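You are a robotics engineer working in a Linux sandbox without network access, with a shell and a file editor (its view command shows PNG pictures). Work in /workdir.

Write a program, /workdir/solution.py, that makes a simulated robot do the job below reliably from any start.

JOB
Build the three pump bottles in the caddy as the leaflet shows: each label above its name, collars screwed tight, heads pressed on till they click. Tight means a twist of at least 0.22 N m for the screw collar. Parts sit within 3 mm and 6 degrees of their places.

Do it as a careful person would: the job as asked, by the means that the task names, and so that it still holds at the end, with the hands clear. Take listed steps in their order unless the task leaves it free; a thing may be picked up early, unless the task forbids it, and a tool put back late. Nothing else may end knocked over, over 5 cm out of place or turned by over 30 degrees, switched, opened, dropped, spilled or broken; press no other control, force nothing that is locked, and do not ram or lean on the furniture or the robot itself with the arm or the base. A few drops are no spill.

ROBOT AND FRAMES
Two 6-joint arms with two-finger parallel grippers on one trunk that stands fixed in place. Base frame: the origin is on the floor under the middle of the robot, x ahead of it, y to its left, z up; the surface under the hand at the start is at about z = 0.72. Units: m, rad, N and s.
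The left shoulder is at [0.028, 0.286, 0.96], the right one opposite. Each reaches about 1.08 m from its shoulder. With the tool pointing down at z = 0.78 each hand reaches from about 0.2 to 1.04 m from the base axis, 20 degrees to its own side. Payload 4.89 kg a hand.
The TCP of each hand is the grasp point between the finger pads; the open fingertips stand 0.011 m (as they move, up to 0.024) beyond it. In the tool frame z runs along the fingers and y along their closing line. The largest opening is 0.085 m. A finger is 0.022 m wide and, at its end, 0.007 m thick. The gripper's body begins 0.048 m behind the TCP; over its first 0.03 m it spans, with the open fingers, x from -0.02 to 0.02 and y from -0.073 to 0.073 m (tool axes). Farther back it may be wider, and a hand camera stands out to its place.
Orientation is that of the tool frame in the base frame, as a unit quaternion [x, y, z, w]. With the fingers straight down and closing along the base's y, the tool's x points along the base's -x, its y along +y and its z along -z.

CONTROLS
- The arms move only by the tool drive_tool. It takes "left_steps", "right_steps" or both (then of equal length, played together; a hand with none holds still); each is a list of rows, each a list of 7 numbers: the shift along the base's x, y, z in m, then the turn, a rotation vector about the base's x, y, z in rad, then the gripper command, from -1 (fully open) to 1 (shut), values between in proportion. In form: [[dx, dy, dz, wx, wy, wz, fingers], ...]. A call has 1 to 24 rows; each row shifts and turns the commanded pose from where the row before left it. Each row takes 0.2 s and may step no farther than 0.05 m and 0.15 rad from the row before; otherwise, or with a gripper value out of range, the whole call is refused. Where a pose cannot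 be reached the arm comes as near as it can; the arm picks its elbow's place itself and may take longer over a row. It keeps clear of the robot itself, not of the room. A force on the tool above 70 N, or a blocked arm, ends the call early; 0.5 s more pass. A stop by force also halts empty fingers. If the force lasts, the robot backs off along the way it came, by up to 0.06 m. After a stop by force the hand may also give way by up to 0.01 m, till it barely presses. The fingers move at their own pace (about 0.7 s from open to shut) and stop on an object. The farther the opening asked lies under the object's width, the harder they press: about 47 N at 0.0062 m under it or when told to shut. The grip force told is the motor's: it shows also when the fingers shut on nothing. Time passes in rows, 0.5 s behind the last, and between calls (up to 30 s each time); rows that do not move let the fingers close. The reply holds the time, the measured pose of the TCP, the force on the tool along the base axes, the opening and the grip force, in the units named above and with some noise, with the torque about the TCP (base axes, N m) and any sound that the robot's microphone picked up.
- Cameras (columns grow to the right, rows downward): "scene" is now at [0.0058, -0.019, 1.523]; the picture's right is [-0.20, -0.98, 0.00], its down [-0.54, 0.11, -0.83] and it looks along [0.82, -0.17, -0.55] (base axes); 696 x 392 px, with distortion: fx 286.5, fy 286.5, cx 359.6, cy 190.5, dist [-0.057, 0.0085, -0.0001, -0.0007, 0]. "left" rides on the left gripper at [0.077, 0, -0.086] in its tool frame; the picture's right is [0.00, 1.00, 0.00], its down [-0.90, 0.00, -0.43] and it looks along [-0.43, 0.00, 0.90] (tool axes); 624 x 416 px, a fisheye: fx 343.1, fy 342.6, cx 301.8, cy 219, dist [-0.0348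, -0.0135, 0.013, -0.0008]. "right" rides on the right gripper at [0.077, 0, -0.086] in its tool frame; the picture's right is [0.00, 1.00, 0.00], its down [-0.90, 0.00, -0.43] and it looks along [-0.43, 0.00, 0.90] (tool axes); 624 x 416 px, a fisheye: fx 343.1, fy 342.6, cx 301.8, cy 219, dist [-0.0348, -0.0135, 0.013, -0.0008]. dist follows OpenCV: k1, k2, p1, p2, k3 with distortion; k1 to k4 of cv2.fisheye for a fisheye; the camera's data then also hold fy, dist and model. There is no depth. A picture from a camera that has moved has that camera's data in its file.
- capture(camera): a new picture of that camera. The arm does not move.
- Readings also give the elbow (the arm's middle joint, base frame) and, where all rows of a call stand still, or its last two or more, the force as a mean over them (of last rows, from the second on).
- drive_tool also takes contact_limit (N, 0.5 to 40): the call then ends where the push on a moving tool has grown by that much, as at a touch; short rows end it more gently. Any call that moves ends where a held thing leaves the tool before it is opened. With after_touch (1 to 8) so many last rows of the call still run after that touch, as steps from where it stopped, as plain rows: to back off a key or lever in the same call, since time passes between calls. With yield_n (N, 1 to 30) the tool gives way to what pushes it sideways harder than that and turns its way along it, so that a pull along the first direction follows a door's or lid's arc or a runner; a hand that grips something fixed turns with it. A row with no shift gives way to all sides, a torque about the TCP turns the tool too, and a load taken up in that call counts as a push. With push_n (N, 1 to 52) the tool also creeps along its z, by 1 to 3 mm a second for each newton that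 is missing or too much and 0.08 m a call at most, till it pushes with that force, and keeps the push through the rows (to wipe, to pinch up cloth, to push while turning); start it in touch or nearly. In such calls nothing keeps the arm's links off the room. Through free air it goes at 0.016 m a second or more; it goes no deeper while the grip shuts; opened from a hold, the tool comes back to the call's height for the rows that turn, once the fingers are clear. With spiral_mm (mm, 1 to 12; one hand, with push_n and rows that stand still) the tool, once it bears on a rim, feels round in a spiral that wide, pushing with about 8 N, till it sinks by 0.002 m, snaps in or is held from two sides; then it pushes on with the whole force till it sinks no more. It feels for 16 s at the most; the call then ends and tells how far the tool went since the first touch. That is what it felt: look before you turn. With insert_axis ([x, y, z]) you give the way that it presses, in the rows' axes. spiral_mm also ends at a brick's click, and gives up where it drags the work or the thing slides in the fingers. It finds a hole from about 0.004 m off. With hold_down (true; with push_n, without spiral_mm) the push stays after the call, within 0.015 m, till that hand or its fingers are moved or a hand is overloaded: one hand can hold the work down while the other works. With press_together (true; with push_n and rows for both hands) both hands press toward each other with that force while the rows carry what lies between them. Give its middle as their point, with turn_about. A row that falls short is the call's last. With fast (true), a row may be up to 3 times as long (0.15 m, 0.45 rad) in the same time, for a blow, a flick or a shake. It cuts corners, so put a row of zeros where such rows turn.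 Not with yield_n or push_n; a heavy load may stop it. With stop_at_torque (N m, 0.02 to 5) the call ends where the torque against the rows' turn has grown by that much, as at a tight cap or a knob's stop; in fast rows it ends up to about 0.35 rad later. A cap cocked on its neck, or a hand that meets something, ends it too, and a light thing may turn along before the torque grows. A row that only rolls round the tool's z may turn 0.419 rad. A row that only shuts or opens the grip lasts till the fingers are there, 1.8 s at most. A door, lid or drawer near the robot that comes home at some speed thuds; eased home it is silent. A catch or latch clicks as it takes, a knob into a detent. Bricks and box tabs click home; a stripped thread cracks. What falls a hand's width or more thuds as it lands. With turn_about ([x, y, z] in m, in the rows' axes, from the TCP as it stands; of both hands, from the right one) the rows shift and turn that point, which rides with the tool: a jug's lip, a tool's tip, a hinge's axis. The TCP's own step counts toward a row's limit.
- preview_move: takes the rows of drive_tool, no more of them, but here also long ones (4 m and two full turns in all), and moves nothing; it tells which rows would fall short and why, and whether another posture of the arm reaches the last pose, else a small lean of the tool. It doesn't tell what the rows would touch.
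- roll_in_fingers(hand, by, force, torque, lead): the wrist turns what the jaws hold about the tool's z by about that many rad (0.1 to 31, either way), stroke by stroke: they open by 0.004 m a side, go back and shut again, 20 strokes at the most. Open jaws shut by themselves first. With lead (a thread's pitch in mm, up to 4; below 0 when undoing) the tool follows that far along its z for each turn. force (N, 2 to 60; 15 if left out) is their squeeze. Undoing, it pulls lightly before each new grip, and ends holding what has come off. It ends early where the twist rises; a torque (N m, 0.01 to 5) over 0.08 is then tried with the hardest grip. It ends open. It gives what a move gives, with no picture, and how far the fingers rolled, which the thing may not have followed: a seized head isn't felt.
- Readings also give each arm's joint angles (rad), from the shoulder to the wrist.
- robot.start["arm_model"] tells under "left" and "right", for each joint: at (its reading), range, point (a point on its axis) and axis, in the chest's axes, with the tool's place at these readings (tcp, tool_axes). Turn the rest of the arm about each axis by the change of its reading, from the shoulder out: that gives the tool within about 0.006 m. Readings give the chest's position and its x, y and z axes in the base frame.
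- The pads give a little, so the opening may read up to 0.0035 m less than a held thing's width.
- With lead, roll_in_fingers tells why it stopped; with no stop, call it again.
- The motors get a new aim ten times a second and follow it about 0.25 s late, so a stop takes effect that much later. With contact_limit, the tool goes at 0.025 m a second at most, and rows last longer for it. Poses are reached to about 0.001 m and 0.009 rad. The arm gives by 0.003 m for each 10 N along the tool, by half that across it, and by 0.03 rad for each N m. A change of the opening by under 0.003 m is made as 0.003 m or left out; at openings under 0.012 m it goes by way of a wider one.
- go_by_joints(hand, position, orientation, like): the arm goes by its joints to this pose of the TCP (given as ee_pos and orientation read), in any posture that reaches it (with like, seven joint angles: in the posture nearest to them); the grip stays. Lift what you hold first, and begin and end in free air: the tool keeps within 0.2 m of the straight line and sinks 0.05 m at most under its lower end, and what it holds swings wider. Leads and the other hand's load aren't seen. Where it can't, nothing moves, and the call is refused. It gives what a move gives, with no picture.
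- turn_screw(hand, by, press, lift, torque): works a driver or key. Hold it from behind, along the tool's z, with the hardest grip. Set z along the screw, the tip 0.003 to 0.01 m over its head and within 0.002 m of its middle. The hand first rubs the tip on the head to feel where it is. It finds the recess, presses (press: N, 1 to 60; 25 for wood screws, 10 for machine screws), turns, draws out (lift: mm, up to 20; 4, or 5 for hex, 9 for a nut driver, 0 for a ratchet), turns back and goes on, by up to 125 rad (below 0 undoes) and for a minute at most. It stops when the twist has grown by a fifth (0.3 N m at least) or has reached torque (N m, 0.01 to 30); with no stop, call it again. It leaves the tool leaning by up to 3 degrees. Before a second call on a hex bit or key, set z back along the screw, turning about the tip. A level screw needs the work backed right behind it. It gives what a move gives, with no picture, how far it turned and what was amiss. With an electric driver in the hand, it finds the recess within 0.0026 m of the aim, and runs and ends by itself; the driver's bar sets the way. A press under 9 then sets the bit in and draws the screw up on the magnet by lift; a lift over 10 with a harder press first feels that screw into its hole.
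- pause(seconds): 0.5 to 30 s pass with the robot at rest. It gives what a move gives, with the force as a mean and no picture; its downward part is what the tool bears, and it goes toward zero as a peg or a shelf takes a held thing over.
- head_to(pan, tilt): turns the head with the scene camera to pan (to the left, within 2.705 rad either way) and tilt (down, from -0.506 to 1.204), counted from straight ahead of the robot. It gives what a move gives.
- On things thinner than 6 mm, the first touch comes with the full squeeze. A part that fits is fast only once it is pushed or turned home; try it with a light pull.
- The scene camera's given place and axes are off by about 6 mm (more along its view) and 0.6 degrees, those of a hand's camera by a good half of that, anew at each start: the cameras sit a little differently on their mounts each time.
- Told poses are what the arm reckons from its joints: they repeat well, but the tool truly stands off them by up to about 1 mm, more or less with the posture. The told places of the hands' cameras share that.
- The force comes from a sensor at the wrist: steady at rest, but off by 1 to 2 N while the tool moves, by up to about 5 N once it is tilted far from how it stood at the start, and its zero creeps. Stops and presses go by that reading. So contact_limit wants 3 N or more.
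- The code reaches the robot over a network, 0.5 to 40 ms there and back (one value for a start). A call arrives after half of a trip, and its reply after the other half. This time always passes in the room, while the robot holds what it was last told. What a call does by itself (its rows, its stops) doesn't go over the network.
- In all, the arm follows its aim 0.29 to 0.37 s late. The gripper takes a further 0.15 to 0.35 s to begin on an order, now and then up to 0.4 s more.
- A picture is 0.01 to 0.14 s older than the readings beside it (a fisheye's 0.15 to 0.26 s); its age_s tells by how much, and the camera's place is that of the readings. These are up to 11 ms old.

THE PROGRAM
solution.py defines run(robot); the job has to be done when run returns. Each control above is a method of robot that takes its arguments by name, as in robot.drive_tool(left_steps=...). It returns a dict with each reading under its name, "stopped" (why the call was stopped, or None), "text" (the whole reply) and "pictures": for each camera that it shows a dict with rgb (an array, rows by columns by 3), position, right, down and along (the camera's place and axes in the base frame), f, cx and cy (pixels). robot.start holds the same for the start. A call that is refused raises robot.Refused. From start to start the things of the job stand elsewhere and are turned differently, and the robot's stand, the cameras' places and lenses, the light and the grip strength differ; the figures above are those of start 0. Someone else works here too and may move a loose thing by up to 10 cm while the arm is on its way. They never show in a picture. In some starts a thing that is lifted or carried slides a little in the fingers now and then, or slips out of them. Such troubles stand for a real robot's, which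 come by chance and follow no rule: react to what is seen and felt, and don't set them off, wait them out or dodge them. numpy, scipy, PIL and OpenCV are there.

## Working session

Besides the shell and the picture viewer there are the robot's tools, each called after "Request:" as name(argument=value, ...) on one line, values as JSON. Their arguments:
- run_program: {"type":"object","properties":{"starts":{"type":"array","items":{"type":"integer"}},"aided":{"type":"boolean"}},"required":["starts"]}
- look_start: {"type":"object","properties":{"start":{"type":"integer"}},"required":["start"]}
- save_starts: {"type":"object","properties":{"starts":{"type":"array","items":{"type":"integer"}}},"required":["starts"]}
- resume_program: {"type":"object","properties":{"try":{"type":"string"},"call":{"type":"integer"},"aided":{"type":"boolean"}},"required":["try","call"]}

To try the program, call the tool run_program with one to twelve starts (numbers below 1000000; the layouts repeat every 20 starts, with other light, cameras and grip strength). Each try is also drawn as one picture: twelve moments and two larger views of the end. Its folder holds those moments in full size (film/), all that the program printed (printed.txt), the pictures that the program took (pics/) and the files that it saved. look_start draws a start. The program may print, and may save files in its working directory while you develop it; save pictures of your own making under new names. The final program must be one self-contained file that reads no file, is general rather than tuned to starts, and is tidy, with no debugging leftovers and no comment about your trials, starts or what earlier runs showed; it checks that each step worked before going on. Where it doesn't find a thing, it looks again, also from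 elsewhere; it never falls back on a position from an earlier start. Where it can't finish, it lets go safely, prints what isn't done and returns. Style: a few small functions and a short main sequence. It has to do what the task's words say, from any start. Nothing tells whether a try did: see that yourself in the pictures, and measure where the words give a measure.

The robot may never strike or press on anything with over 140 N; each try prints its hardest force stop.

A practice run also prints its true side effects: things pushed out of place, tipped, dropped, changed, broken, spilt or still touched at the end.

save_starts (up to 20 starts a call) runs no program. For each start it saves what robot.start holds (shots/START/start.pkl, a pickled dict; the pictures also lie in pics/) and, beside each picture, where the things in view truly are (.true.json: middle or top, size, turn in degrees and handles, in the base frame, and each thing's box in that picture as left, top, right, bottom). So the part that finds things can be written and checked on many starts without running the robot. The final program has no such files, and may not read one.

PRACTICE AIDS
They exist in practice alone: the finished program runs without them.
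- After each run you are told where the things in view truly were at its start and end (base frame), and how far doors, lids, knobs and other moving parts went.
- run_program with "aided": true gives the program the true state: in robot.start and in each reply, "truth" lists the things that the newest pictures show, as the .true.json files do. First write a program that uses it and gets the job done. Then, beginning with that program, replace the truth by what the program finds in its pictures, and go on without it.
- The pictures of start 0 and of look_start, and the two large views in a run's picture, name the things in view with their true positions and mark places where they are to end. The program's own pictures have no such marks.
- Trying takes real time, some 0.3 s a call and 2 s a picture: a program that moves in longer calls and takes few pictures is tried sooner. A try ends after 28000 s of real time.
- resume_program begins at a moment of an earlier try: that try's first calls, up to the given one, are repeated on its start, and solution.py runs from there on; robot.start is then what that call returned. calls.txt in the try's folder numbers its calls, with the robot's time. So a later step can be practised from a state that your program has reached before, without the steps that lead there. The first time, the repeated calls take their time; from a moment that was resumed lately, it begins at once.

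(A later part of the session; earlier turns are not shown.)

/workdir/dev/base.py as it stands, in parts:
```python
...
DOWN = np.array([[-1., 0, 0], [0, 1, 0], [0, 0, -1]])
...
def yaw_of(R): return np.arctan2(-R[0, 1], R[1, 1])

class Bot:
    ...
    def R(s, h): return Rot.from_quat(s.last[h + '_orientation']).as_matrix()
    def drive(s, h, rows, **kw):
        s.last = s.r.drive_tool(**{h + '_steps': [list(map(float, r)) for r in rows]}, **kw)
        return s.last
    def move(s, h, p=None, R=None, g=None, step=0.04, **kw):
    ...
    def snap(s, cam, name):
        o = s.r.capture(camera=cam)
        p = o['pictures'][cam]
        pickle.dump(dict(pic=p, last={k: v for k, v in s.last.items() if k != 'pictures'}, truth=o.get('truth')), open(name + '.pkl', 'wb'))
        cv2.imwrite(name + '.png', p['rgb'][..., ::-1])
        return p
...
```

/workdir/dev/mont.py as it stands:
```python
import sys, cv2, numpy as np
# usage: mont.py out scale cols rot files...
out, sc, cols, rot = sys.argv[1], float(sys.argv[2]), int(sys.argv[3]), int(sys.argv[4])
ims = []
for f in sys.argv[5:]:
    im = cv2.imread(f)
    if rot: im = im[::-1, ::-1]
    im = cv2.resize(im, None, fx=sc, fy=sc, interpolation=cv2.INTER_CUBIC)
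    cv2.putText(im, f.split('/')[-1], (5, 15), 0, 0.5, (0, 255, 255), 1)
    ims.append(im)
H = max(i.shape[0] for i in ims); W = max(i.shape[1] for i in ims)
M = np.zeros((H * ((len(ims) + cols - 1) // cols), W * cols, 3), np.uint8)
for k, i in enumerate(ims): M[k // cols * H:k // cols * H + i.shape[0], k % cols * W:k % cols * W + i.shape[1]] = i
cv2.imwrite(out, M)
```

View /tmp/a.png

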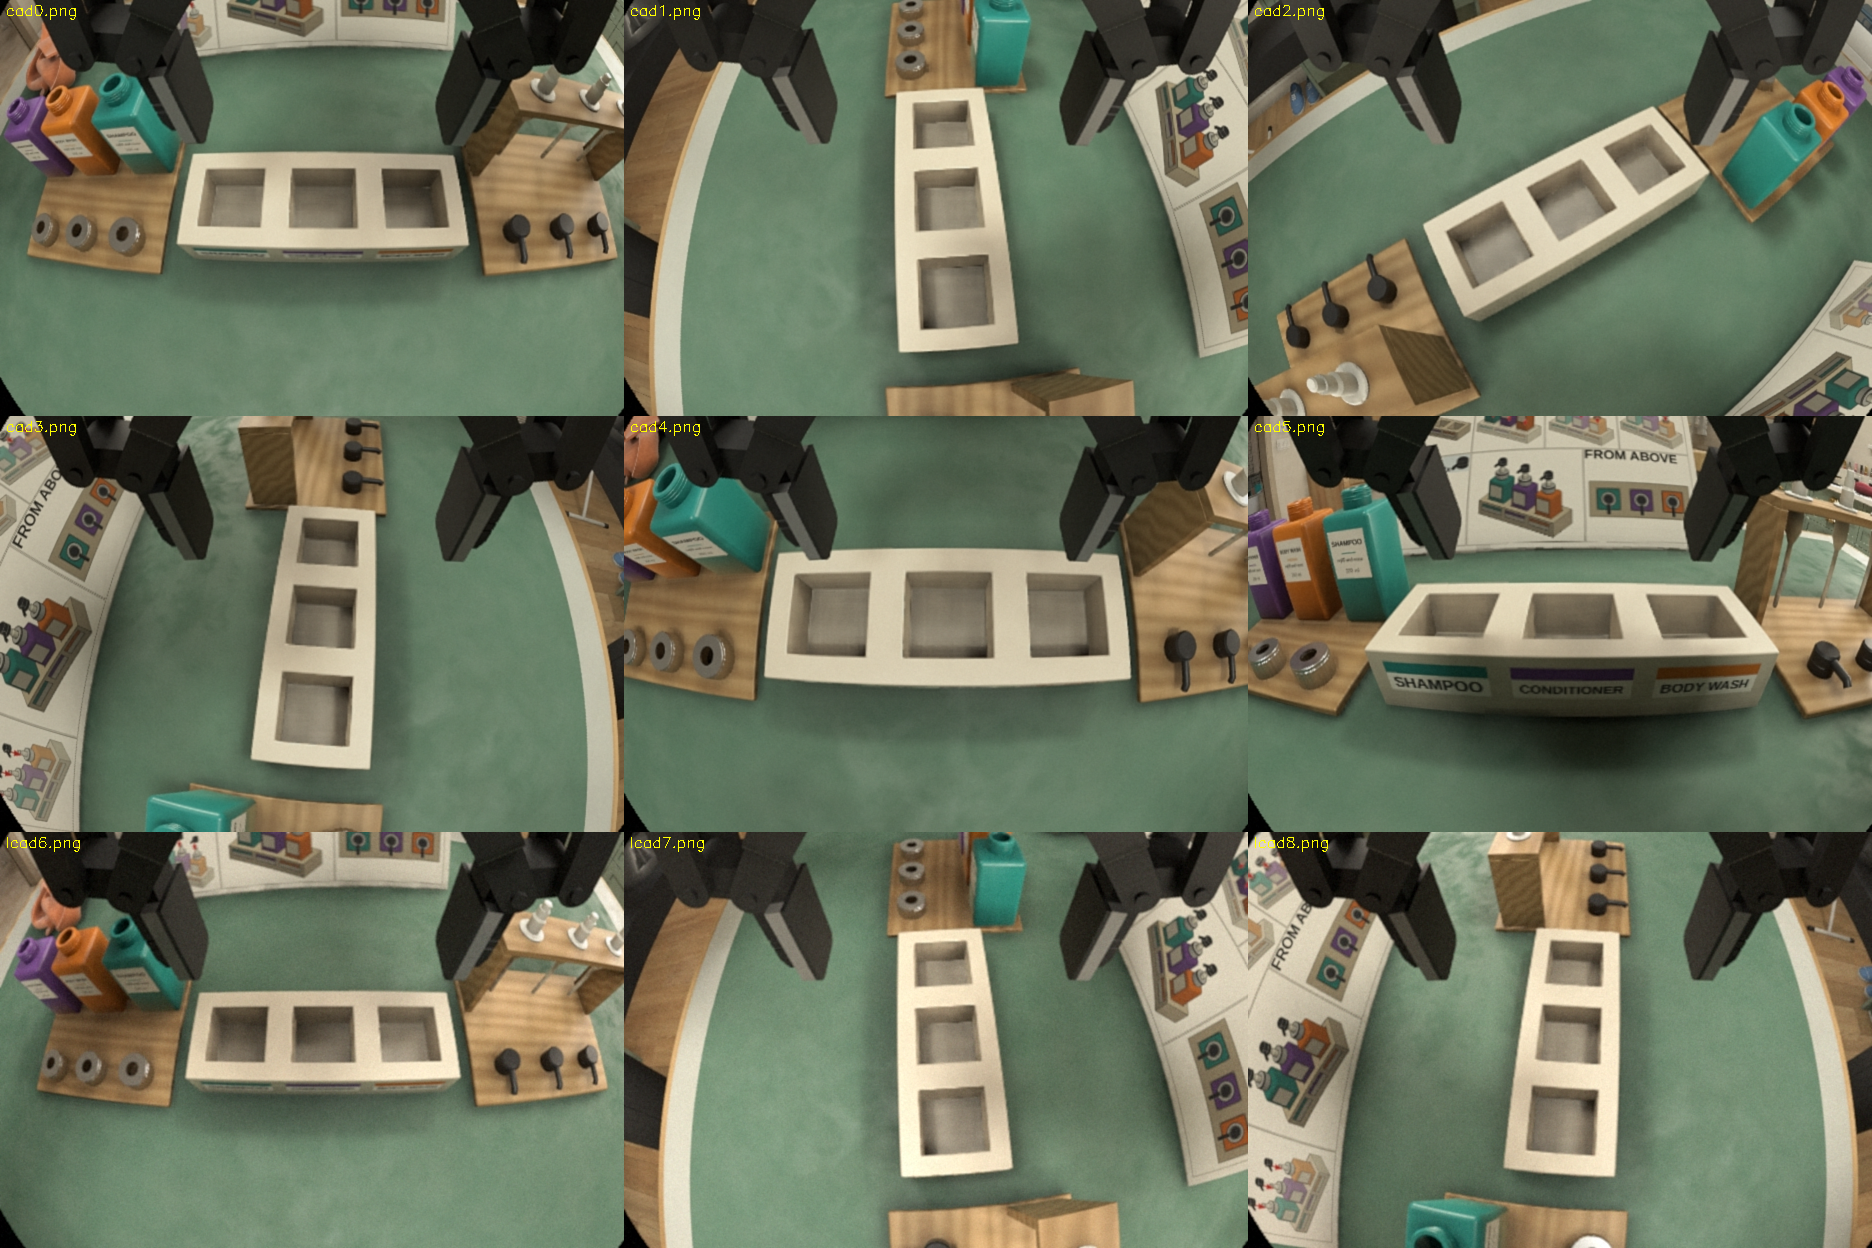

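View /tmp/b.png

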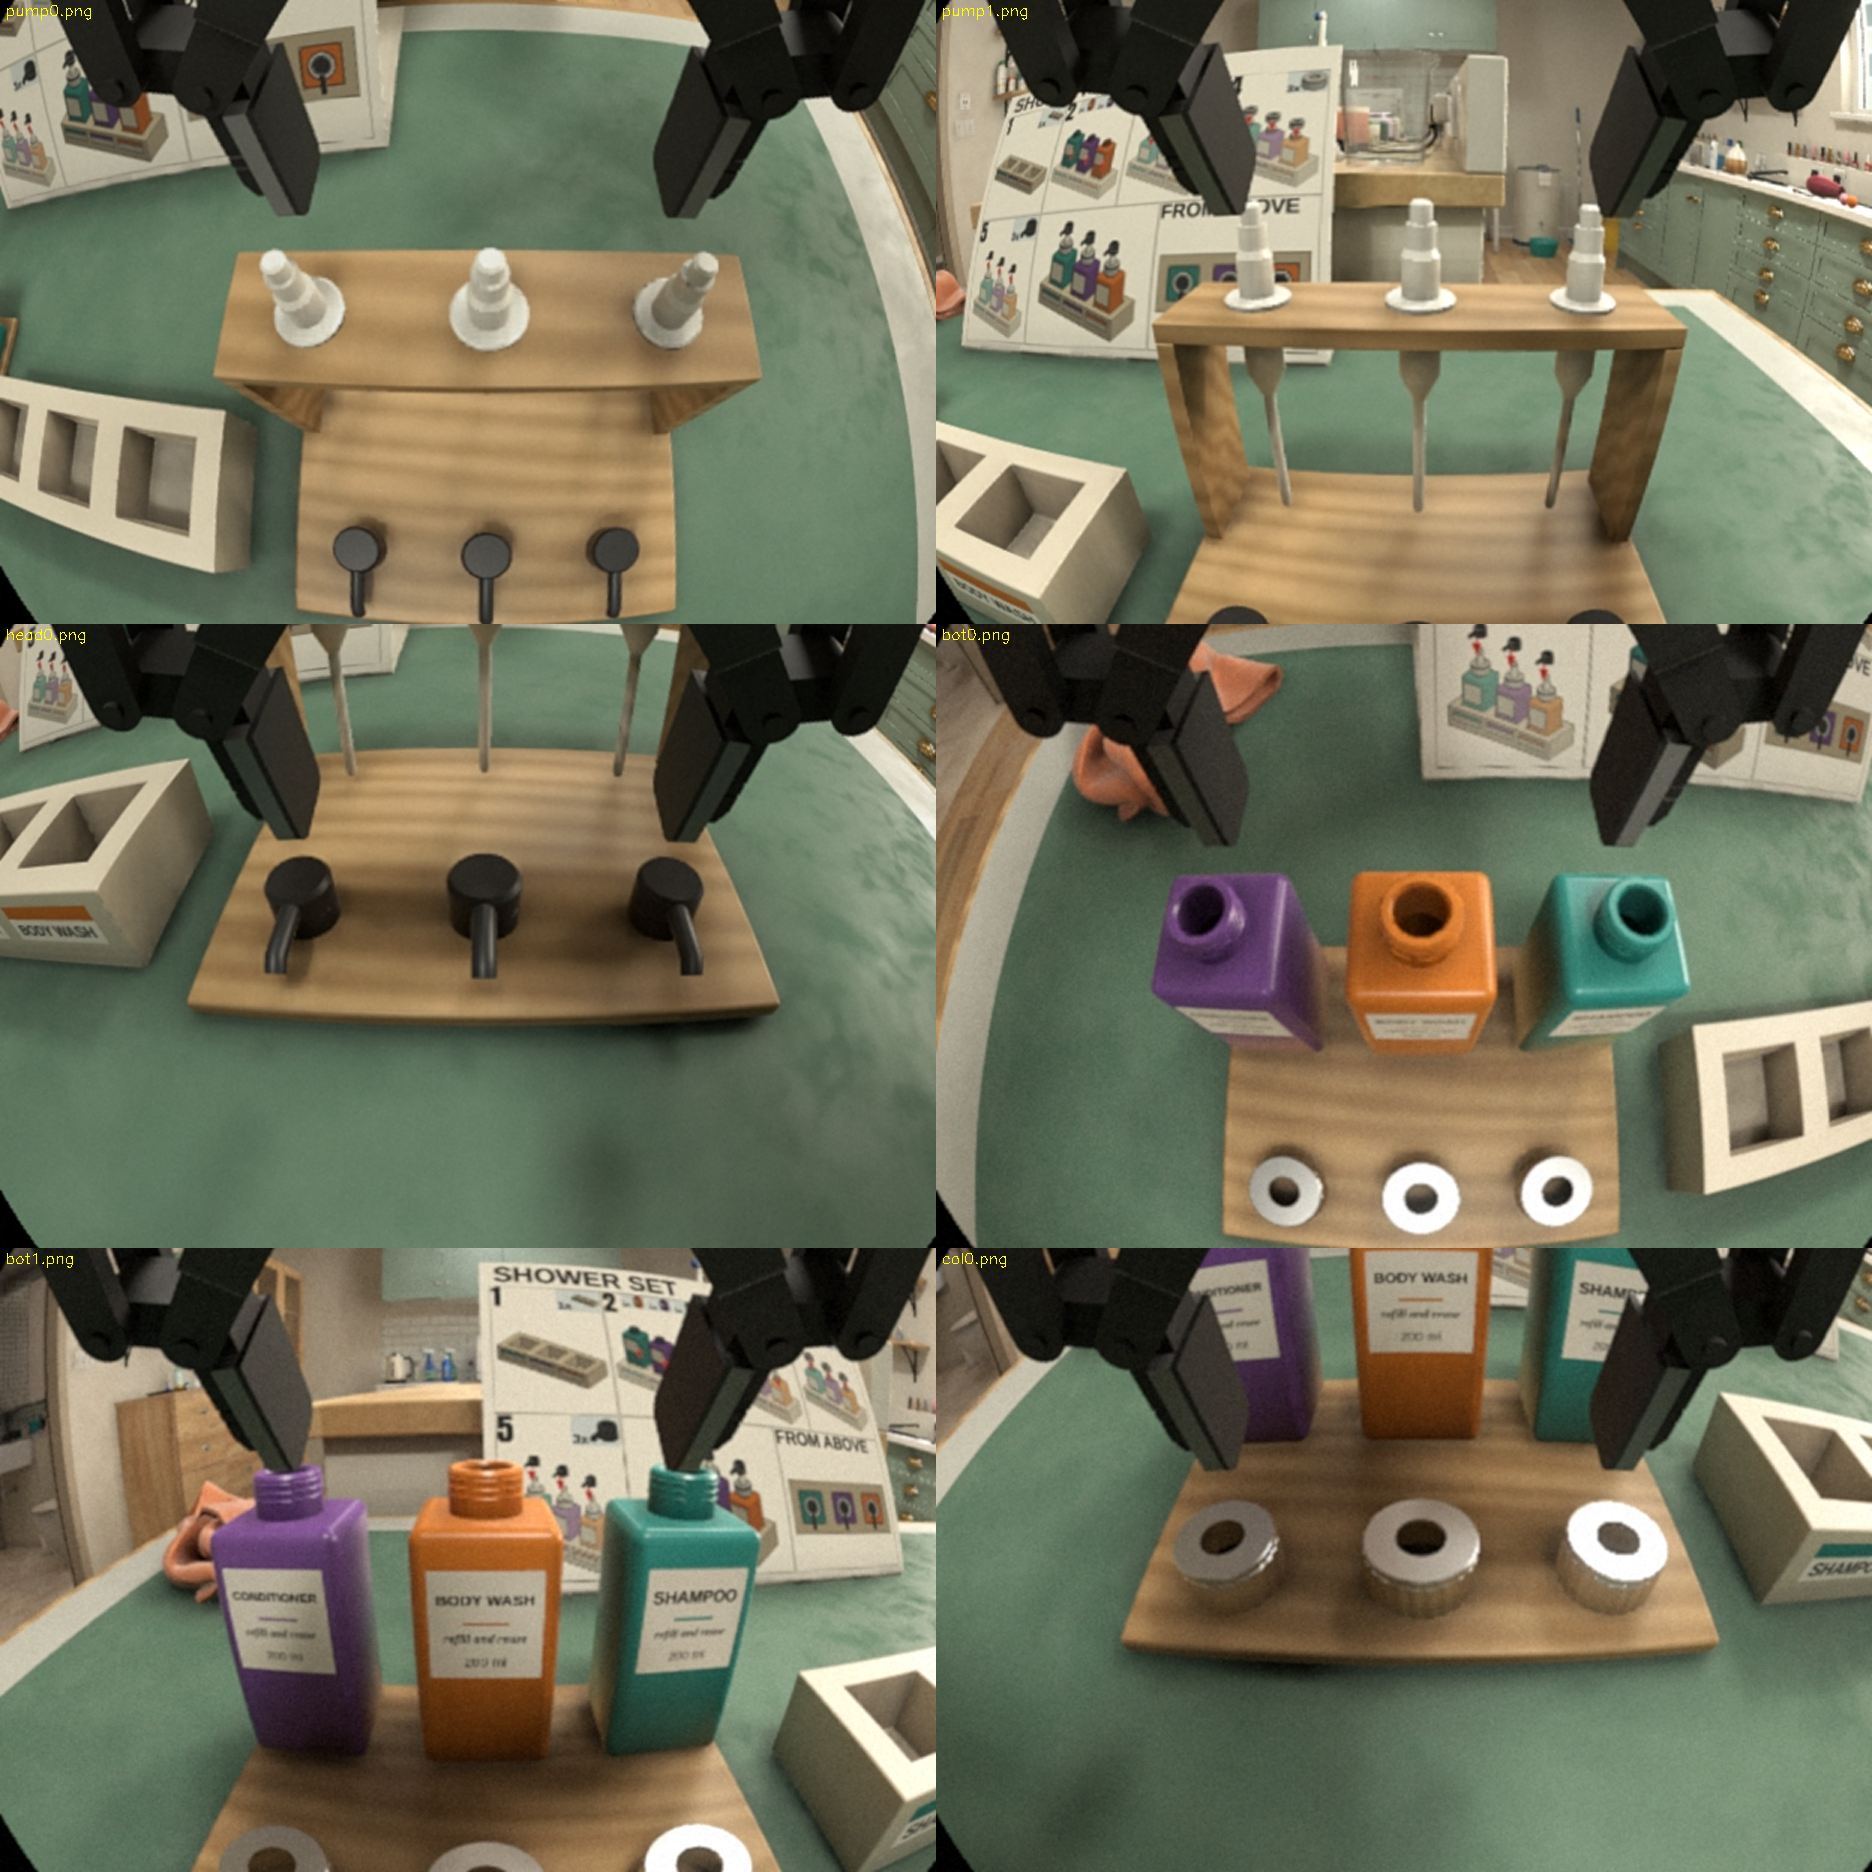

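```bash
cd /workdir; cat > dev/vis.py <<'EOF'
import numpy as np, cv2, pickle
from scipy.spatial.transform import Rotation as Rot
from scipy.optimize import least_squares
from scipy.ndimage import map_coordinates

def load(f): return pickle.load(open(f, 'rb'))
def cam_pose(p, mount):
    A = np.array([p['right'], p['down'], p['along']]).T
    u, _, vt = np.linalg.svd(A); A = u @ vt
    return np.array(p['position']) + A @ mount[:3], A @ Rot.from_rotvec(mount[3:6]).as_matrix()
def project(p, P, mount=np.zeros(6)):
    c, A = cam_pose(p, mount)
    q = (np.asarray(P) - c) @ A
    r = np.hypot(q[..., 0], q[..., 1]) + 1e-12
    th = np.arctan2(r, q[..., 2]); k = p['dist']
    d = th * (1 + k[0] * th**2 + k[1] * th**4 + k[2] * th**6 + k[3] * th**8)
    return np.stack([p['cx'] + p['f'] * d * q[..., 0] / r, p['cy'] + p['fy'] * d * q[..., 1] / r], -1)
def sample(img, uv):
    m = uv.reshape(-1, uv.shape[-2], 2).astype(np.float32)
    return cv2.remap(img, m[..., 0], m[..., 1], cv2.INTER_CUBIC, borderMode=cv2.BORDER_REPLICATE)
def edges(p, P, T, mount, reach):
    img = p['rgb'].astype(np.float32)
    uv = project(p, P, mount); t = project(p, P + 1e-4 * T, mount) - uv
    t /= np.linalg.norm(t, axis=1, keepdims=True); n = np.stack([-t[:, 1], t[:, 0]], 1)
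    s = np.arange(-reach - 1, reach + 1.01, 0.25)
    prof = sum(sample(img, uv[:, None] + s[None, :, None] * n[:, None] + k * t[:, None]) for k in (-1, 0, 1)) / 3
    g = np.linalg.norm(prof[:, 4:] - prof[:, :-4], axis=2); s = s[2:-2]
    i = np.clip(np.argmax(g, 1), 1, len(s) - 2); k = np.arange(len(i))
    a, b, c = g[k, i - 1], g[k, i], g[k, i + 1]
    off = s[i] + 0.25 * np.clip(0.5 * (a - c) / np.minimum(a - 2 * b + c, -1e-6), -1, 1)
    ok = (b > 12) & (uv[:, 0] > 3) & (uv[:, 0] < 620) & (uv[:, 1] > 3) & (uv[:, 1] < 412)
    return uv + off[:, None] * n, n, ok
def rect(cx, cy, a, b, z, n, m):
    P, T = [], []
    for sgn in (-1, 1):
        for u in np.linspace(-a, a, n + 2)[1:-1]: P.append([cx + u, cy + sgn * b, z]); T.append([1, 0, 0])
        for u in np.linspace(-b, b, m + 2)[1:-1]: P.append([cx + sgn * a, cy + u, z]); T.append([0, 1, 0])
    return np.array(P), np.array(T, float)
def Rz(a): return Rot.from_rotvec([0, 0, a]).as_matrix()
def caddy(x):
    cx, cy, z, yaw, A, B, a, b, pitch = x
    parts = [rect(0, 0, A, B, 0, 8, 24)] + [rect(0, k * pitch, a, b, 0, 7, 7) for k in (-1, 0, 1)]
    P = np.concatenate([q[0] for q in parts]); T = np.concatenate([q[1] for q in parts])
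    return P @ Rz(yaw).T + [cx, cy, z], T @ Rz(yaw).T
def plane_view(p, origin, ex, ey, w, h, res, mount):
    u = (np.arange(int(w / res)) - w / res / 2) * res; v = (np.arange(int(h / res)) - h / res / 2) * res
    P = np.array(origin) + u[None, :, None] * np.array(ex) + v[:, None, None] * np.array(ey)
    m = project(p, P, mount).astype(np.float32)
    return cv2.remap(p['rgb'], m[..., 0], m[..., 1], cv2.INTER_CUBIC)
EOF
cat > dev/cal1.py <<'EOF'
from vis import *
np.set_printoptions(precision=5, suppress=True, linewidth=150)
D = '../runs/005_start6/'
out = {}
for names in (['cad0', 'cad1', 'cad2', 'cad3', 'cad4', 'cad5'], ['cad0', 'cad1', 'cad3'], ['lcad6', 'lcad7', 'lcad8']):
    ps = [load(D + n + '.pkl')['pic'] for n in names]
    x = np.r_[0.64, 0.02, 0.765, 0, 0.042, 0.116, 0.026, 0.026, 0.074, np.zeros(6)]
    for reach in (8, 6, 4, 3, 2, 2):
        P, T = caddy(x[:9]); E = [edges(p, P, T, x[9:], reach) for p in ps]
        def res(x):
            P, _ = caddy(x[:9])
            return np.concatenate([(((project(p, P, x[9:]) - e) * n).sum(1))[ok] for p, (e, n, ok) in zip(ps, E)] + [(x[4:6] - [0.042, 0.116]) * 1e5 * [0, 1]])
        r = least_squares(res, x, loss='cauchy', f_scale=reach / 5, x_scale=1e-3); x = r.x
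    print(names, '\n', x, np.median(np.abs(r.fun)), np.std(r.fun))
    print(' sd', np.sqrt(np.diag(np.linalg.inv(r.jac.T @ r.jac))) * 0.3)
    for p, (e, n, ok) in zip(ps, E): print('   ', np.median(np.abs(((project(p, caddy(x[:9])[0], x[9:]) - e) * n).sum(1))))
    out.setdefault(names[0][0], x[9:])
pickle.dump(out, open('mount6.pkl', 'wb'))
EOF
cd dev; python3 cal1.py
```

```text
['cad0', 'cad1', 'cad2', 'cad3', 'cad4', 'cad5'] 
 [ 0.6399   0.01984  0.7661   0.0034   0.04196  0.116    0.02621  0.02621  0.07404 -0.00011  0.00093  0.00018  0.00091  0.00597 -0.00792] 0.1890144701131426 0.29468360972962465
 sd [0.00002 0.00002 0.00007 0.00071 0.00002 0.      0.00002 0.00002 0.00004 0.00015 0.00011 0.0001  0.00037 0.00056 0.00061]
    0.1836296749309032
    0.18657857571820757
    0.13867563509759567
    0.21229312036115564
    0.2622406553062862
    0.22836570140375118
['cad0', 'cad1', 'cad3'] 
 [ 0.64015  0.02036  0.86173  0.37262  0.04195  0.116    0.02624  0.02622  0.07401 -0.04057  0.04941 -0.08251  0.00155  0.16286 -0.34221] 0.17261706691921275 0.27323324994725656
 sd [0.00034 0.00038 0.09549 0.16175 0.00003 0.      0.00004 0.00003 0.00005 0.01699 0.04672 0.08362 0.00104 0.06927 0.14615]
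    0.15743781210157481
    0.1590192568573235
    0.1864739024876517
['lcad6', 'lcad7', 'lcad8'] 
 [ 0.62214  0.00521 -7.78011  1.13408  0.04189  0.116    0.02606  0.02605  0.07391 -0.11208 -3.61862  7.74391 -0.00327  0.49209 -1.02293] 0.15629457319489912 0.27561370621621156
 sd [0.0018  0.00156 0.88442 0.07122 0.00003 0.      0.00004 0.00004 0.00005 0.00384 0.37957 0.79893 0.00121 0.03115 0.06413]
    0.14522279418188871
    0.16122881679837733
    0.17064793579061677
```

```bash
cd /workdir/dev; cat > meas.py <<'EOF'
from vis import *
D = '../runs/005_start6/'
m = pickle.load(open('mount6.pkl', 'rb'))
# left mount with z and yaw fixed
ps = [load(D + n + '.pkl')['pic'] for n in ['lcad6', 'lcad7', 'lcad8']]
x = np.r_[0.64, 0.02, 0.765, 0, 0.042, 0.116, 0.0262, 0.0262, 0.074, np.zeros(6)]; x0 = x.copy()
for reach in (8, 6, 4, 3, 2, 2):
    P, T = caddy(x[:9]); E = [edges(p, P, T, x[9:], reach) for p in ps]
    def res(x):
        P, _ = caddy(x[:9])
        return np.concatenate([(((project(p, P, x[9:]) - e) * n).sum(1))[ok] for p, (e, n, ok) in zip(ps, E)] + [(x[2:9] - x0[2:9]) * 1e4])
    x = least_squares(res, x, loss='soft_l1', f_scale=reach / 5, x_scale=1e-3).x
print(x.round(5)); m['l'] = x[9:]; pickle.dump(m, open('mount6.pkl', 'wb'))
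def pv(name, o, ex, ey, w, h, res=0.0002):
    p = load(D + name + '.pkl')['pic']
    im = plane_view(p, o, ex, ey, w, h, res, m['l'] if name[0] in 'bl' or name[:3] == 'col' else m['c']).copy()
    H, W = im.shape[:2]
    for k in range(-20, 21):
        u = int(W / 2 + k * 0.005 / res); v = int(H / 2 + k * 0.005 / res)
        cv2.line(im, (u, 0), (u, 8 + 8 * (k % 2 == 0)), (255, 255, 0)); cv2.line(im, (0, v), (8 + 8 * (k % 2 == 0), v), (255, 255, 0))
        if k % 2 == 0:
            cv2.putText(im, '%d' % (k * 5), (u - 8, 28), 0, 0.35, (255, 255, 0)); cv2.putText(im, '%.0f' % ((o[2] * 1000 - k * 5) if ey[2] else k * 5), (18, v + 4), 0, 0.35, (255, 255, 0))
            for j in range(-20, 21, 2): cv2.circle(im, (int(W / 2 + j * 0.005 / res), v), 1, (255, 0, 0), -1)
    return im[..., ::-1]
ims = [pv('pump2', [0.705, -0.226, 0.81], [0, -1, 0], [0, 0, -1], 0.07, 0.16), pv('bot1', [0.705, 0.266, 0.79], [0, -1, 0], [0, 0, -1], 0.07, 0.16), pv('bot1', [0.68, 0.266, 0.79], [0, -1, 0], [0, 0, -1], 0.07, 0.16),
 np.vstack([pv('bot0', [0.705, 0.266, 0.842], [0, -1, 0], [-1, 0, 0], 0.07, 0.08), pv('col0', [0.61, 0.266, 0.747], [0, -1, 0], [-1, 0, 0], 0.07, 0.08)]),
 np.vstack([pv('pump0', [0.62, -0.226, 0.748], [0, -1, 0], [-1, 0, 0], 0.07, 0.08), pv('pump0', [0.705, -0.226, 0.839], [0, -1, 0], [-1, 0, 0], 0.07, 0.08)])]
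cv2.imwrite('/tmp/a.png', np.hstack(ims))
EOF
python3 meas.py
```

```text
[ 6.3953e-01  1.9840e-02  7.6500e-01  0.0000e+00  4.1990e-02  1.1603e-01
  2.6180e-02  2.6090e-02  7.3980e-02 -5.0000e-04  3.1300e-03  2.9200e-03
 -9.6000e-04  4.0000e-03  6.8000e-04]
```

View /tmp/a.png

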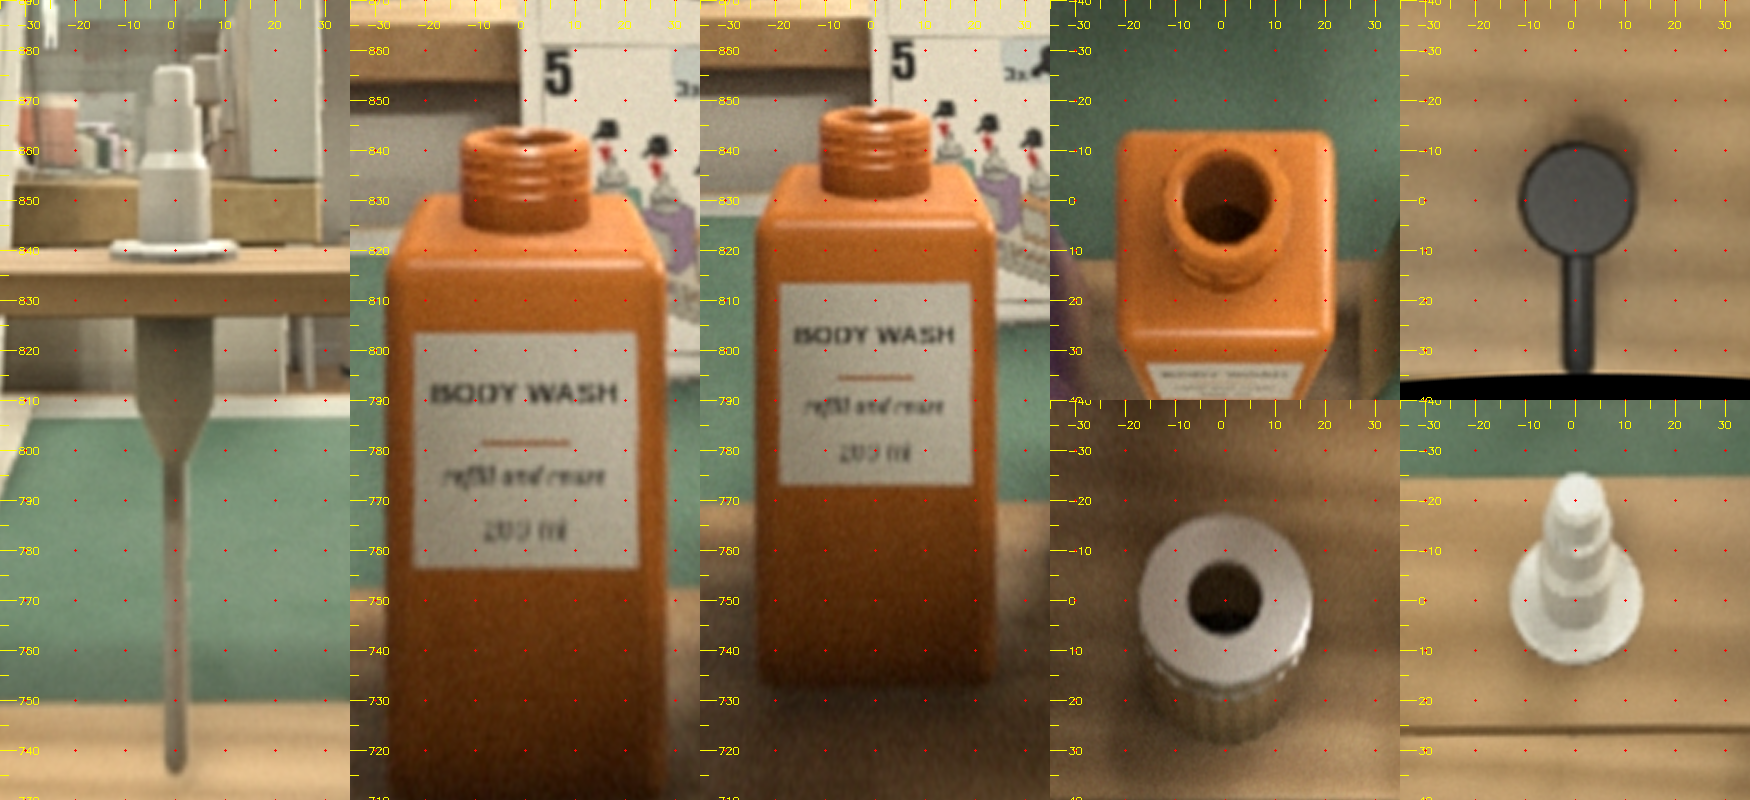

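```bash
cd /workdir
cat >> dev/base.py <<'EOF'

def G(w): return float(np.clip(1 - 2 * w / 0.085, -1, 1))
def show(b, h, tag=''):
    o = b.last
    extra = [l for l in o['text'].split('\n') if not l.startswith(('time', 'left_', 'right_', 'chest', 'head pan', 'left joints', 'right joints'))]
    print(f"{tag} t={o['time']} p={o[h+'_ee_pos']} yaw={yaw_of(b.R(h)):.3f} F={o[h+'_ft_force']} M={o[h+'_moment']} w={o[h+'_opening']} gf={o[h+'_gripper_force']}", extra)
def truth(b, cam='scene', names=None):
    o = b.r.capture(camera=cam)
    for t in o.get('truth', []):
        if names is None or any(n in t['name'] for n in names): print('    T', t['name'], t['centre'], t.get('yaw'), t.get('tilt'), t.get('foot_top_z'), {k: v for k, v in t.items() if k not in ('name', 'centre', 'yaw', 'tilt', 'foot_top_z', 'size')})
def grip(b, h, g):
    b.g[h] = g; return b.drive(h, [[0, 0, 0, 0, 0, 0, g]])
EOF
cat dev/base.py > solution.py; cat >> solution.py <<'EOF'

def run(robot):
    b = Bot(robot)
    b.move('right', [0.55, -0.35, 1.05], DOWN)
    cx, cy = 0.64, 0.02
    h = 'left'
    for by, k in ((0.193, 1), (0.339, 0), (0.266, -1)):
        b.move(h, [0.705, by, 0.90], DOWN, G(0.064)); b.snap(h, f'bpre{k}')
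        b.move(h, [0.705, by, 0.815], DOWN, step=0.02); show(b, h, 'at bottle'); b.snap(h, f'bat{k}')
        grip(b, h, 1); show(b, h, 'gripped')
        b.move(h, [0.705, by, 0.95], DOWN); robot.pause(seconds=0.5); show(b, h, 'lifted'); b.snap(h, f'bheld{k}')
        b.move(h, [cx, cy + k * 0.074, 0.95], DOWN)
        b.move(h, [cx, cy + k * 0.074, 0.86], DOWN); show(b, h, 'over'); b.snap(h, f'bover{k}')
        b.move(h, [cx, cy + k * 0.074, 0.80], DOWN, step=0.005, contact_limit=5); show(b, h, 'down')
        grip(b, h, G(0.062)); show(b, h, 'open')
        b.move(h, [cx, cy + k * 0.074, 0.92], DOWN)
        truth(b, h, ['bottle', 'caddy'])
    b.move(h, [0.55, 0.35, 1.0], DOWN)
    h = 'right'
    for py, k in ((-0.164, 1), (-0.226, 0), (-0.288, -1)):
        b.move(h, [0.705, py, 0.92], DOWN, G(0.04)); b.snap(h, f'ppre{k}')
        b.move(h, [0.705, py, 0.866], DOWN, step=0.02); show(b, h, 'at pump'); b.snap(h, f'pat{k}')
        grip(b, h, 1); show(b, h, 'gripped')
        b.move(h, [0.705, py, 1.0], DOWN, step=0.02); show(b, h, 'lifted'); b.snap(h, f'pheld{k}')
        b.move(h, [cx, cy + k * 0.074, 1.0], DOWN)
        b.move(h, [cx, cy + k * 0.074, 0.98], DOWN); show(b, h, 'over'); b.snap(h, f'pover{k}')
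        b.move(h, [cx, cy + k * 0.074, 0.86], DOWN, step=0.005, contact_limit=4); show(b, h, 'down')
        grip(b, h, G(0.04)); show(b, h, 'open')
        b.move(h, [cx, cy + k * 0.074, 0.93], DOWN); b.snap(h, f'pdone{k}')
        truth(b, h, ['tube', 'caddy'])
    b.move(h, [0.55, -0.35, 1.0], DOWN)
EOF
```

```text
(no output)
```

Request:
run_program(starts=[6], aided=true)

```text
start 6: the program ran to its end; ended at 111 s after 93 calls; force stops 0; side effects: none; picture: runs/006_start6/film.png
truly, at the start (base frame, m): shower caddy middle [0.64, 0.02, 0.742], turned -90.0 degrees; refill bottle middle [0.705, 0.193, 0.785], turned -90.0 degrees; dip tube pump middle [0.705, -0.164, 0.805], turned -90.0 degrees; refill bottle middle [0.705, 0.339, 0.785], turned -90.0 degrees; dip tube pump middle [0.705, -0.226, 0.805], turned -90.0 degrees; refill bottle middle [0.705, 0.266, 0.785], turned -90.0 degrees; dip tube pump middle [0.705, -0.288, 0.805], turned -90.0 degrees; screw collar middle [0.61, 0.328, 0.738], turned -90.0 degrees; pump head middle [0.608, -0.164, 0.739], turned -90.0 degrees; screw collar middle [0.61, 0.266, 0.738], turned -90.0 degrees; pump head middle [0.608, -0.226, 0.739], turned -90.0 degrees; screw collar middle [0.61, 0.204, 0.738], turned -90.0 degrees; pump head middle [0.608, -0.288, 0.739], turned -90.0 degrees; bottle board middle [0.66, 0.266, 0.724], turned -90.0 degrees; pump board middle [0.66, -0.226, 0.778], turned -90.0 degrees
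truly, at the end (base frame, m): shower caddy middle [0.64, 0.02, 0.742], turned -90.0 degrees; refill bottle middle [0.641, 0.094, 0.788], turned -90.0 degrees; dip tube pump middle [0.64, 0.094, 0.813], turned -90.0 degrees; refill bottle middle [0.64, 0.02, 0.788], turned -91.0 degrees; dip tube pump middle [0.64, 0.02, 0.813], turned -90.0 degrees; refill bottle middle [0.64, -0.054, 0.788], turned -90.0 degrees; dip tube pump middle [0.64, -0.054, 0.813], turned -90.0 degrees; screw collar middle [0.61, 0.328, 0.738], turned -90.0 degrees; pump head middle [0.608, -0.164, 0.739], turned -90.0 degrees; screw collar middle [0.61, 0.266, 0.738], turned -90.0 degrees; pump head middle [0.608, -0.226, 0.739], turned -90.0 degrees; screw collar middle [0.61, 0.204, 0.738], turned -90.0 degrees; pump head middle [0.608, -0.288, 0.739], turned -90.0 degrees; pump board middle [0.66, -0.226, 0.778], turned -90.0 degrees; bottle board middle [0.66, 0.266, 0.724], turned -90.0 degrees
aw=-0.002 F=[-0.8, 0.0, 1.0] M=[0.0, -0.12, 0.01] w=0.0403 gf=0.2 []
gripped t=78.0 p=[0.7052, -0.2258, 0.8663] yaw=-0.002 F=[-0.4, 0.3, 0.9] M=[-0.05, -0.05, 0.01] w=0.014 gf=43.1 []
lifted t=80.1 p=[0.7052, -0.2257, 1.0004] yaw=-0.002 F=[-0.1, 0.2, -0.2] M=[-0.03, 0.0, -0.01] w=0.014 gf=43.0 []
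over t=83.0 p=[0.6404, 0.0195, 0.98] yaw=-0.002 F=[-0.1, 0.1, 0.7] M=[-0.02, -0.02, 0.01] w=0.014 gf=42.4 []
STOP stopped in row 24 (right hand): the force on the tool changed by as much as was asked; the commanded pose now lies on the row's line, as far along as the tool got
down t=88.4 p=[0.6407, 0.0195, 0.8746] yaw=-0.002 F=[-0.5, -0.1, 1.4] M=[0.02, -0.08, 0.01] w=0.014 gf=42.9 ["stopped in row 24 (right hand): the force on the tool changed by as much as was asked; the commanded pose now lies on the row's line, as far along as the tool got"]
open t=89.8 p=[0.6407, 0.0195, 0.8747] yaw=-0.002 F=[-0.1, 0.0, 1.4] M=[-0.01, -0.03, 0.01] w=0.0403 gf=0.1 []
    T shower caddy [0.64, 0.02, 0.742] -90.0 0 [0.72, 0.765] {}
    T dip tube pump [0.64, 0.094, 0.813] -90.0 0 [0.743, 0.883] {}
    T dip tube pump [0.64, 0.02, 0.813] -90.0 0 [0.743, 0.883] {}
    T dip tube pump [0.705, -0.288, 0.805] -90.0 0 [0.735, 0.875] {}
at pump t=94.7 p=[0.7049, -0.2879, 0.8666] yaw=-0.002 F=[-0.6, 0.1, 0.1] M=[-0.01, -0.09, 0.02] w=0.0403 gf=0.1 []
gripped t=96.2 p=[0.7049, -0.288, 0.8665] yaw=-0.002 F=[-0.3, 0.2, 0.1] M=[-0.04, -0.05, 0.02] w=0.014 gf=42.5 []
lifted t=98.2 p=[0.7043, -0.2879, 1.0003] yaw=-0.002 F=[-0.8, 0.0, 0.4] M=[0.0, -0.11, -0.01] w=0.014 gf=42.7 []
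over t=101.1 p=[0.6403, -0.0547, 0.9802] yaw=-0.002 F=[-0.3, -0.4, 0.3] M=[0.05, -0.06, 0.01] w=0.014 gf=42.7 []
STOP stopped in row 24 (right hand): the force on the tool changed by as much as was asked; the commanded pose now lies on the row's line, as far along as the tool got
down t=106.5 p=[0.64, -0.0547, 0.8744] yaw=-0.002 F=[-0.1, -0.3, 1.4] M=[0.05, -0.07, 0.0] w=0.014 gf=42.8 ["stopped in row 24 (right hand): the force on the tool changed by as much as was asked; the commanded pose now lies on the row's line, as far along as the tool got"]
open t=108.0 p=[0.64, -0.0547, 0.8744] yaw=-0.002 F=[-0.3, -0.3, 0.7] M=[0.03, -0.04, 0.01] w=0.0403 gf=0.0 []
    T shower caddy [0.64, 0.02, 0.742] -90.0 0 [0.72, 0.765] {}
    T dip tube pump [0.64, 0.094, 0.813] -90.0 0 [0.743, 0.883] {}
    T dip tube pump [0.64, 0.02, 0.813] -90.0 0 [0.743, 0.883] {}
    T dip tube pump [0.64, -0.054, 0.813] -90.0 0 [0.743, 0.883] {}
```

```bash
cd /workdir/runs/006_start6; grep -v STOP printed.txt | cut -c1-190 | head -32; python3 ../../dev/mont.py /tmp/a.png 1 3 1 bpre0.png bat0.png bheld0.png bover0.png ppre0.png pat0.png pheld0.png pover0.png pdone0.png
```

```text
at bottle t=5.2 p=[0.7051, 0.1928, 0.8152] yaw=-0.002 F=[0.5, -0.6, 0.1] M=[0.08, 0.08, 0.0] w=0.0644 gf=0.1 []
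gripped t=7.3 p=[0.7051, 0.1928, 0.8155] yaw=-0.002 F=[0.7, -0.8, 0.0] M=[0.1, 0.1, 0.01] w=0.05 gf=43.0 []
lifted t=8.7 p=[0.7052, 0.1928, 0.9499] yaw=0.008 F=[0.9, -0.7, -1.0] M=[0.09, 0.14, -0.02] w=0.05 gf=42.9 []
over t=12.4 p=[0.6403, 0.0942, 0.8594] yaw=-0.004 F=[0.5, -0.1, -1.7] M=[0.0, 0.08, -0.01] w=0.05 gf=42.2 []
down t=15.1 p=[0.6408, 0.0945, 0.8185] yaw=0.006 F=[1.1, -0.6, -0.1] M=[0.05, 0.14, -0.02] w=0.05 gf=42.7 ["stopped in row 10 (left hand): the force on the tool changed by as much as was ask
open t=16.3 p=[0.6407, 0.0945, 0.8185] yaw=0.006 F=[0.9, -0.2, 0.0] M=[0.0, 0.14, -0.01] w=0.0616 gf=0.1 []
    T shower caddy [0.64, 0.02, 0.742] -90.0 0 [0.72, 0.765] {}
    T refill bottle [0.641, 0.094, 0.788] -90.0 0 [0.732, 0.845] {}
    T refill bottle [0.705, 0.339, 0.785] -90.0 0 [0.729, 0.842] {}
    T refill bottle [0.705, 0.266, 0.785] -90.0 0 [0.729, 0.842] {}
    T bottle board [0.66, 0.266, 0.724] -90.0 0 [0.72, 0.729] {}
at bottle t=21.3 p=[0.705, 0.3384, 0.8149] yaw=-0.004 F=[0.1, -0.3, -0.1] M=[0.02, 0.03, 0.0] w=0.0648 gf=0.0 []
gripped t=23.2 p=[0.705, 0.3385, 0.8151] yaw=-0.004 F=[0.3, 0.2, -0.6] M=[-0.04, 0.05, 0.0] w=0.05 gf=42.4 []
lifted t=24.7 p=[0.7049, 0.3385, 0.9504] yaw=-0.004 F=[0.7, -0.3, -1.1] M=[0.03, 0.11, -0.01] w=0.05 gf=42.6 []
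over t=29.4 p=[0.6405, 0.021, 0.8592] yaw=-0.004 F=[-0.3, 0.0, -1.5] M=[-0.02, -0.03, 0.0] w=0.05 gf=42.5 []
down t=30.9 p=[0.6405, 0.0205, 0.8475] yaw=-0.004 F=[0.3, -0.8, -1.4] M=[0.08, 0.05, -0.01] w=0.05 gf=42.1 ["stopped in row 5 (left hand): the force on the tool changed by as much as was ask
open t=32.2 p=[0.6404, 0.0205, 0.8475] yaw=-0.004 F=[0.2, -0.3, -1.0] M=[0.01, 0.05, -0.01] w=0.0616 gf=0.0 []
    T shower caddy [0.64, 0.02, 0.742] -90.0 0 [0.72, 0.765] {}
    T refill bottle [0.641, 0.094, 0.788] -90.0 0 [0.732, 0.845] {}
    T refill bottle [0.64, 0.02, 0.788] -91.0 0 [0.732, 0.845] {}
    T refill bottle [0.705, 0.266, 0.785] -90.0 0 [0.729, 0.842] {}
    T bottle board [0.66, 0.266, 0.724] -90.0 0 [0.72, 0.729] {}
at bottle t=37.0 p=[0.7045, 0.2652, 0.8151] yaw=0.006 F=[0.6, 0.2, -0.1] M=[-0.04, 0.09, -0.01] w=0.0648 gf=0.0 []
gripped t=38.9 p=[0.7048, 0.2649, 0.8145] yaw=0.006 F=[0.8, -0.2, -0.2] M=[0.01, 0.12, 0.0] w=0.05 gf=42.9 []
lifted t=40.3 p=[0.7043, 0.2664, 0.9503] yaw=-0.002 F=[0.1, -0.3, -1.9] M=[0.02, 0.03, -0.01] w=0.05 gf=42.9 []
over t=45.1 p=[0.6403, -0.0536, 0.8601] yaw=-0.004 F=[0.4, -0.7, -0.7] M=[0.07, 0.05, -0.01] w=0.05 gf=42.2 []
down t=48.0 p=[0.6403, -0.054, 0.8175] yaw=0.006 F=[-0.2, 0.2, 0.3] M=[0.01, 0.05, -0.01] w=0.05 gf=42.7 ["stopped in row 12 (left hand): the force on the tool changed by as much as was aske
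open t=49.3 p=[0.6404, -0.0539, 0.8174] yaw=0.006 F=[-0.1, -0.1, -0.9] M=[-0.01, 0.0, 0.0] w=0.0616 gf=0.1 []
    T shower caddy [0.64, 0.02, 0.742] -90.0 0 [0.72, 0.765] {}
    T refill bottle [0.641, 0.094, 0.788] -90.0 0 [0.732, 0.845] {}
    T refill bottle [0.64, 0.02, 0.788] -91.0 0 [0.732, 0.845] {}
    T refill bottle [0.64, -0.054, 0.788] -90.0 0 [0.732, 0.845] {}
```

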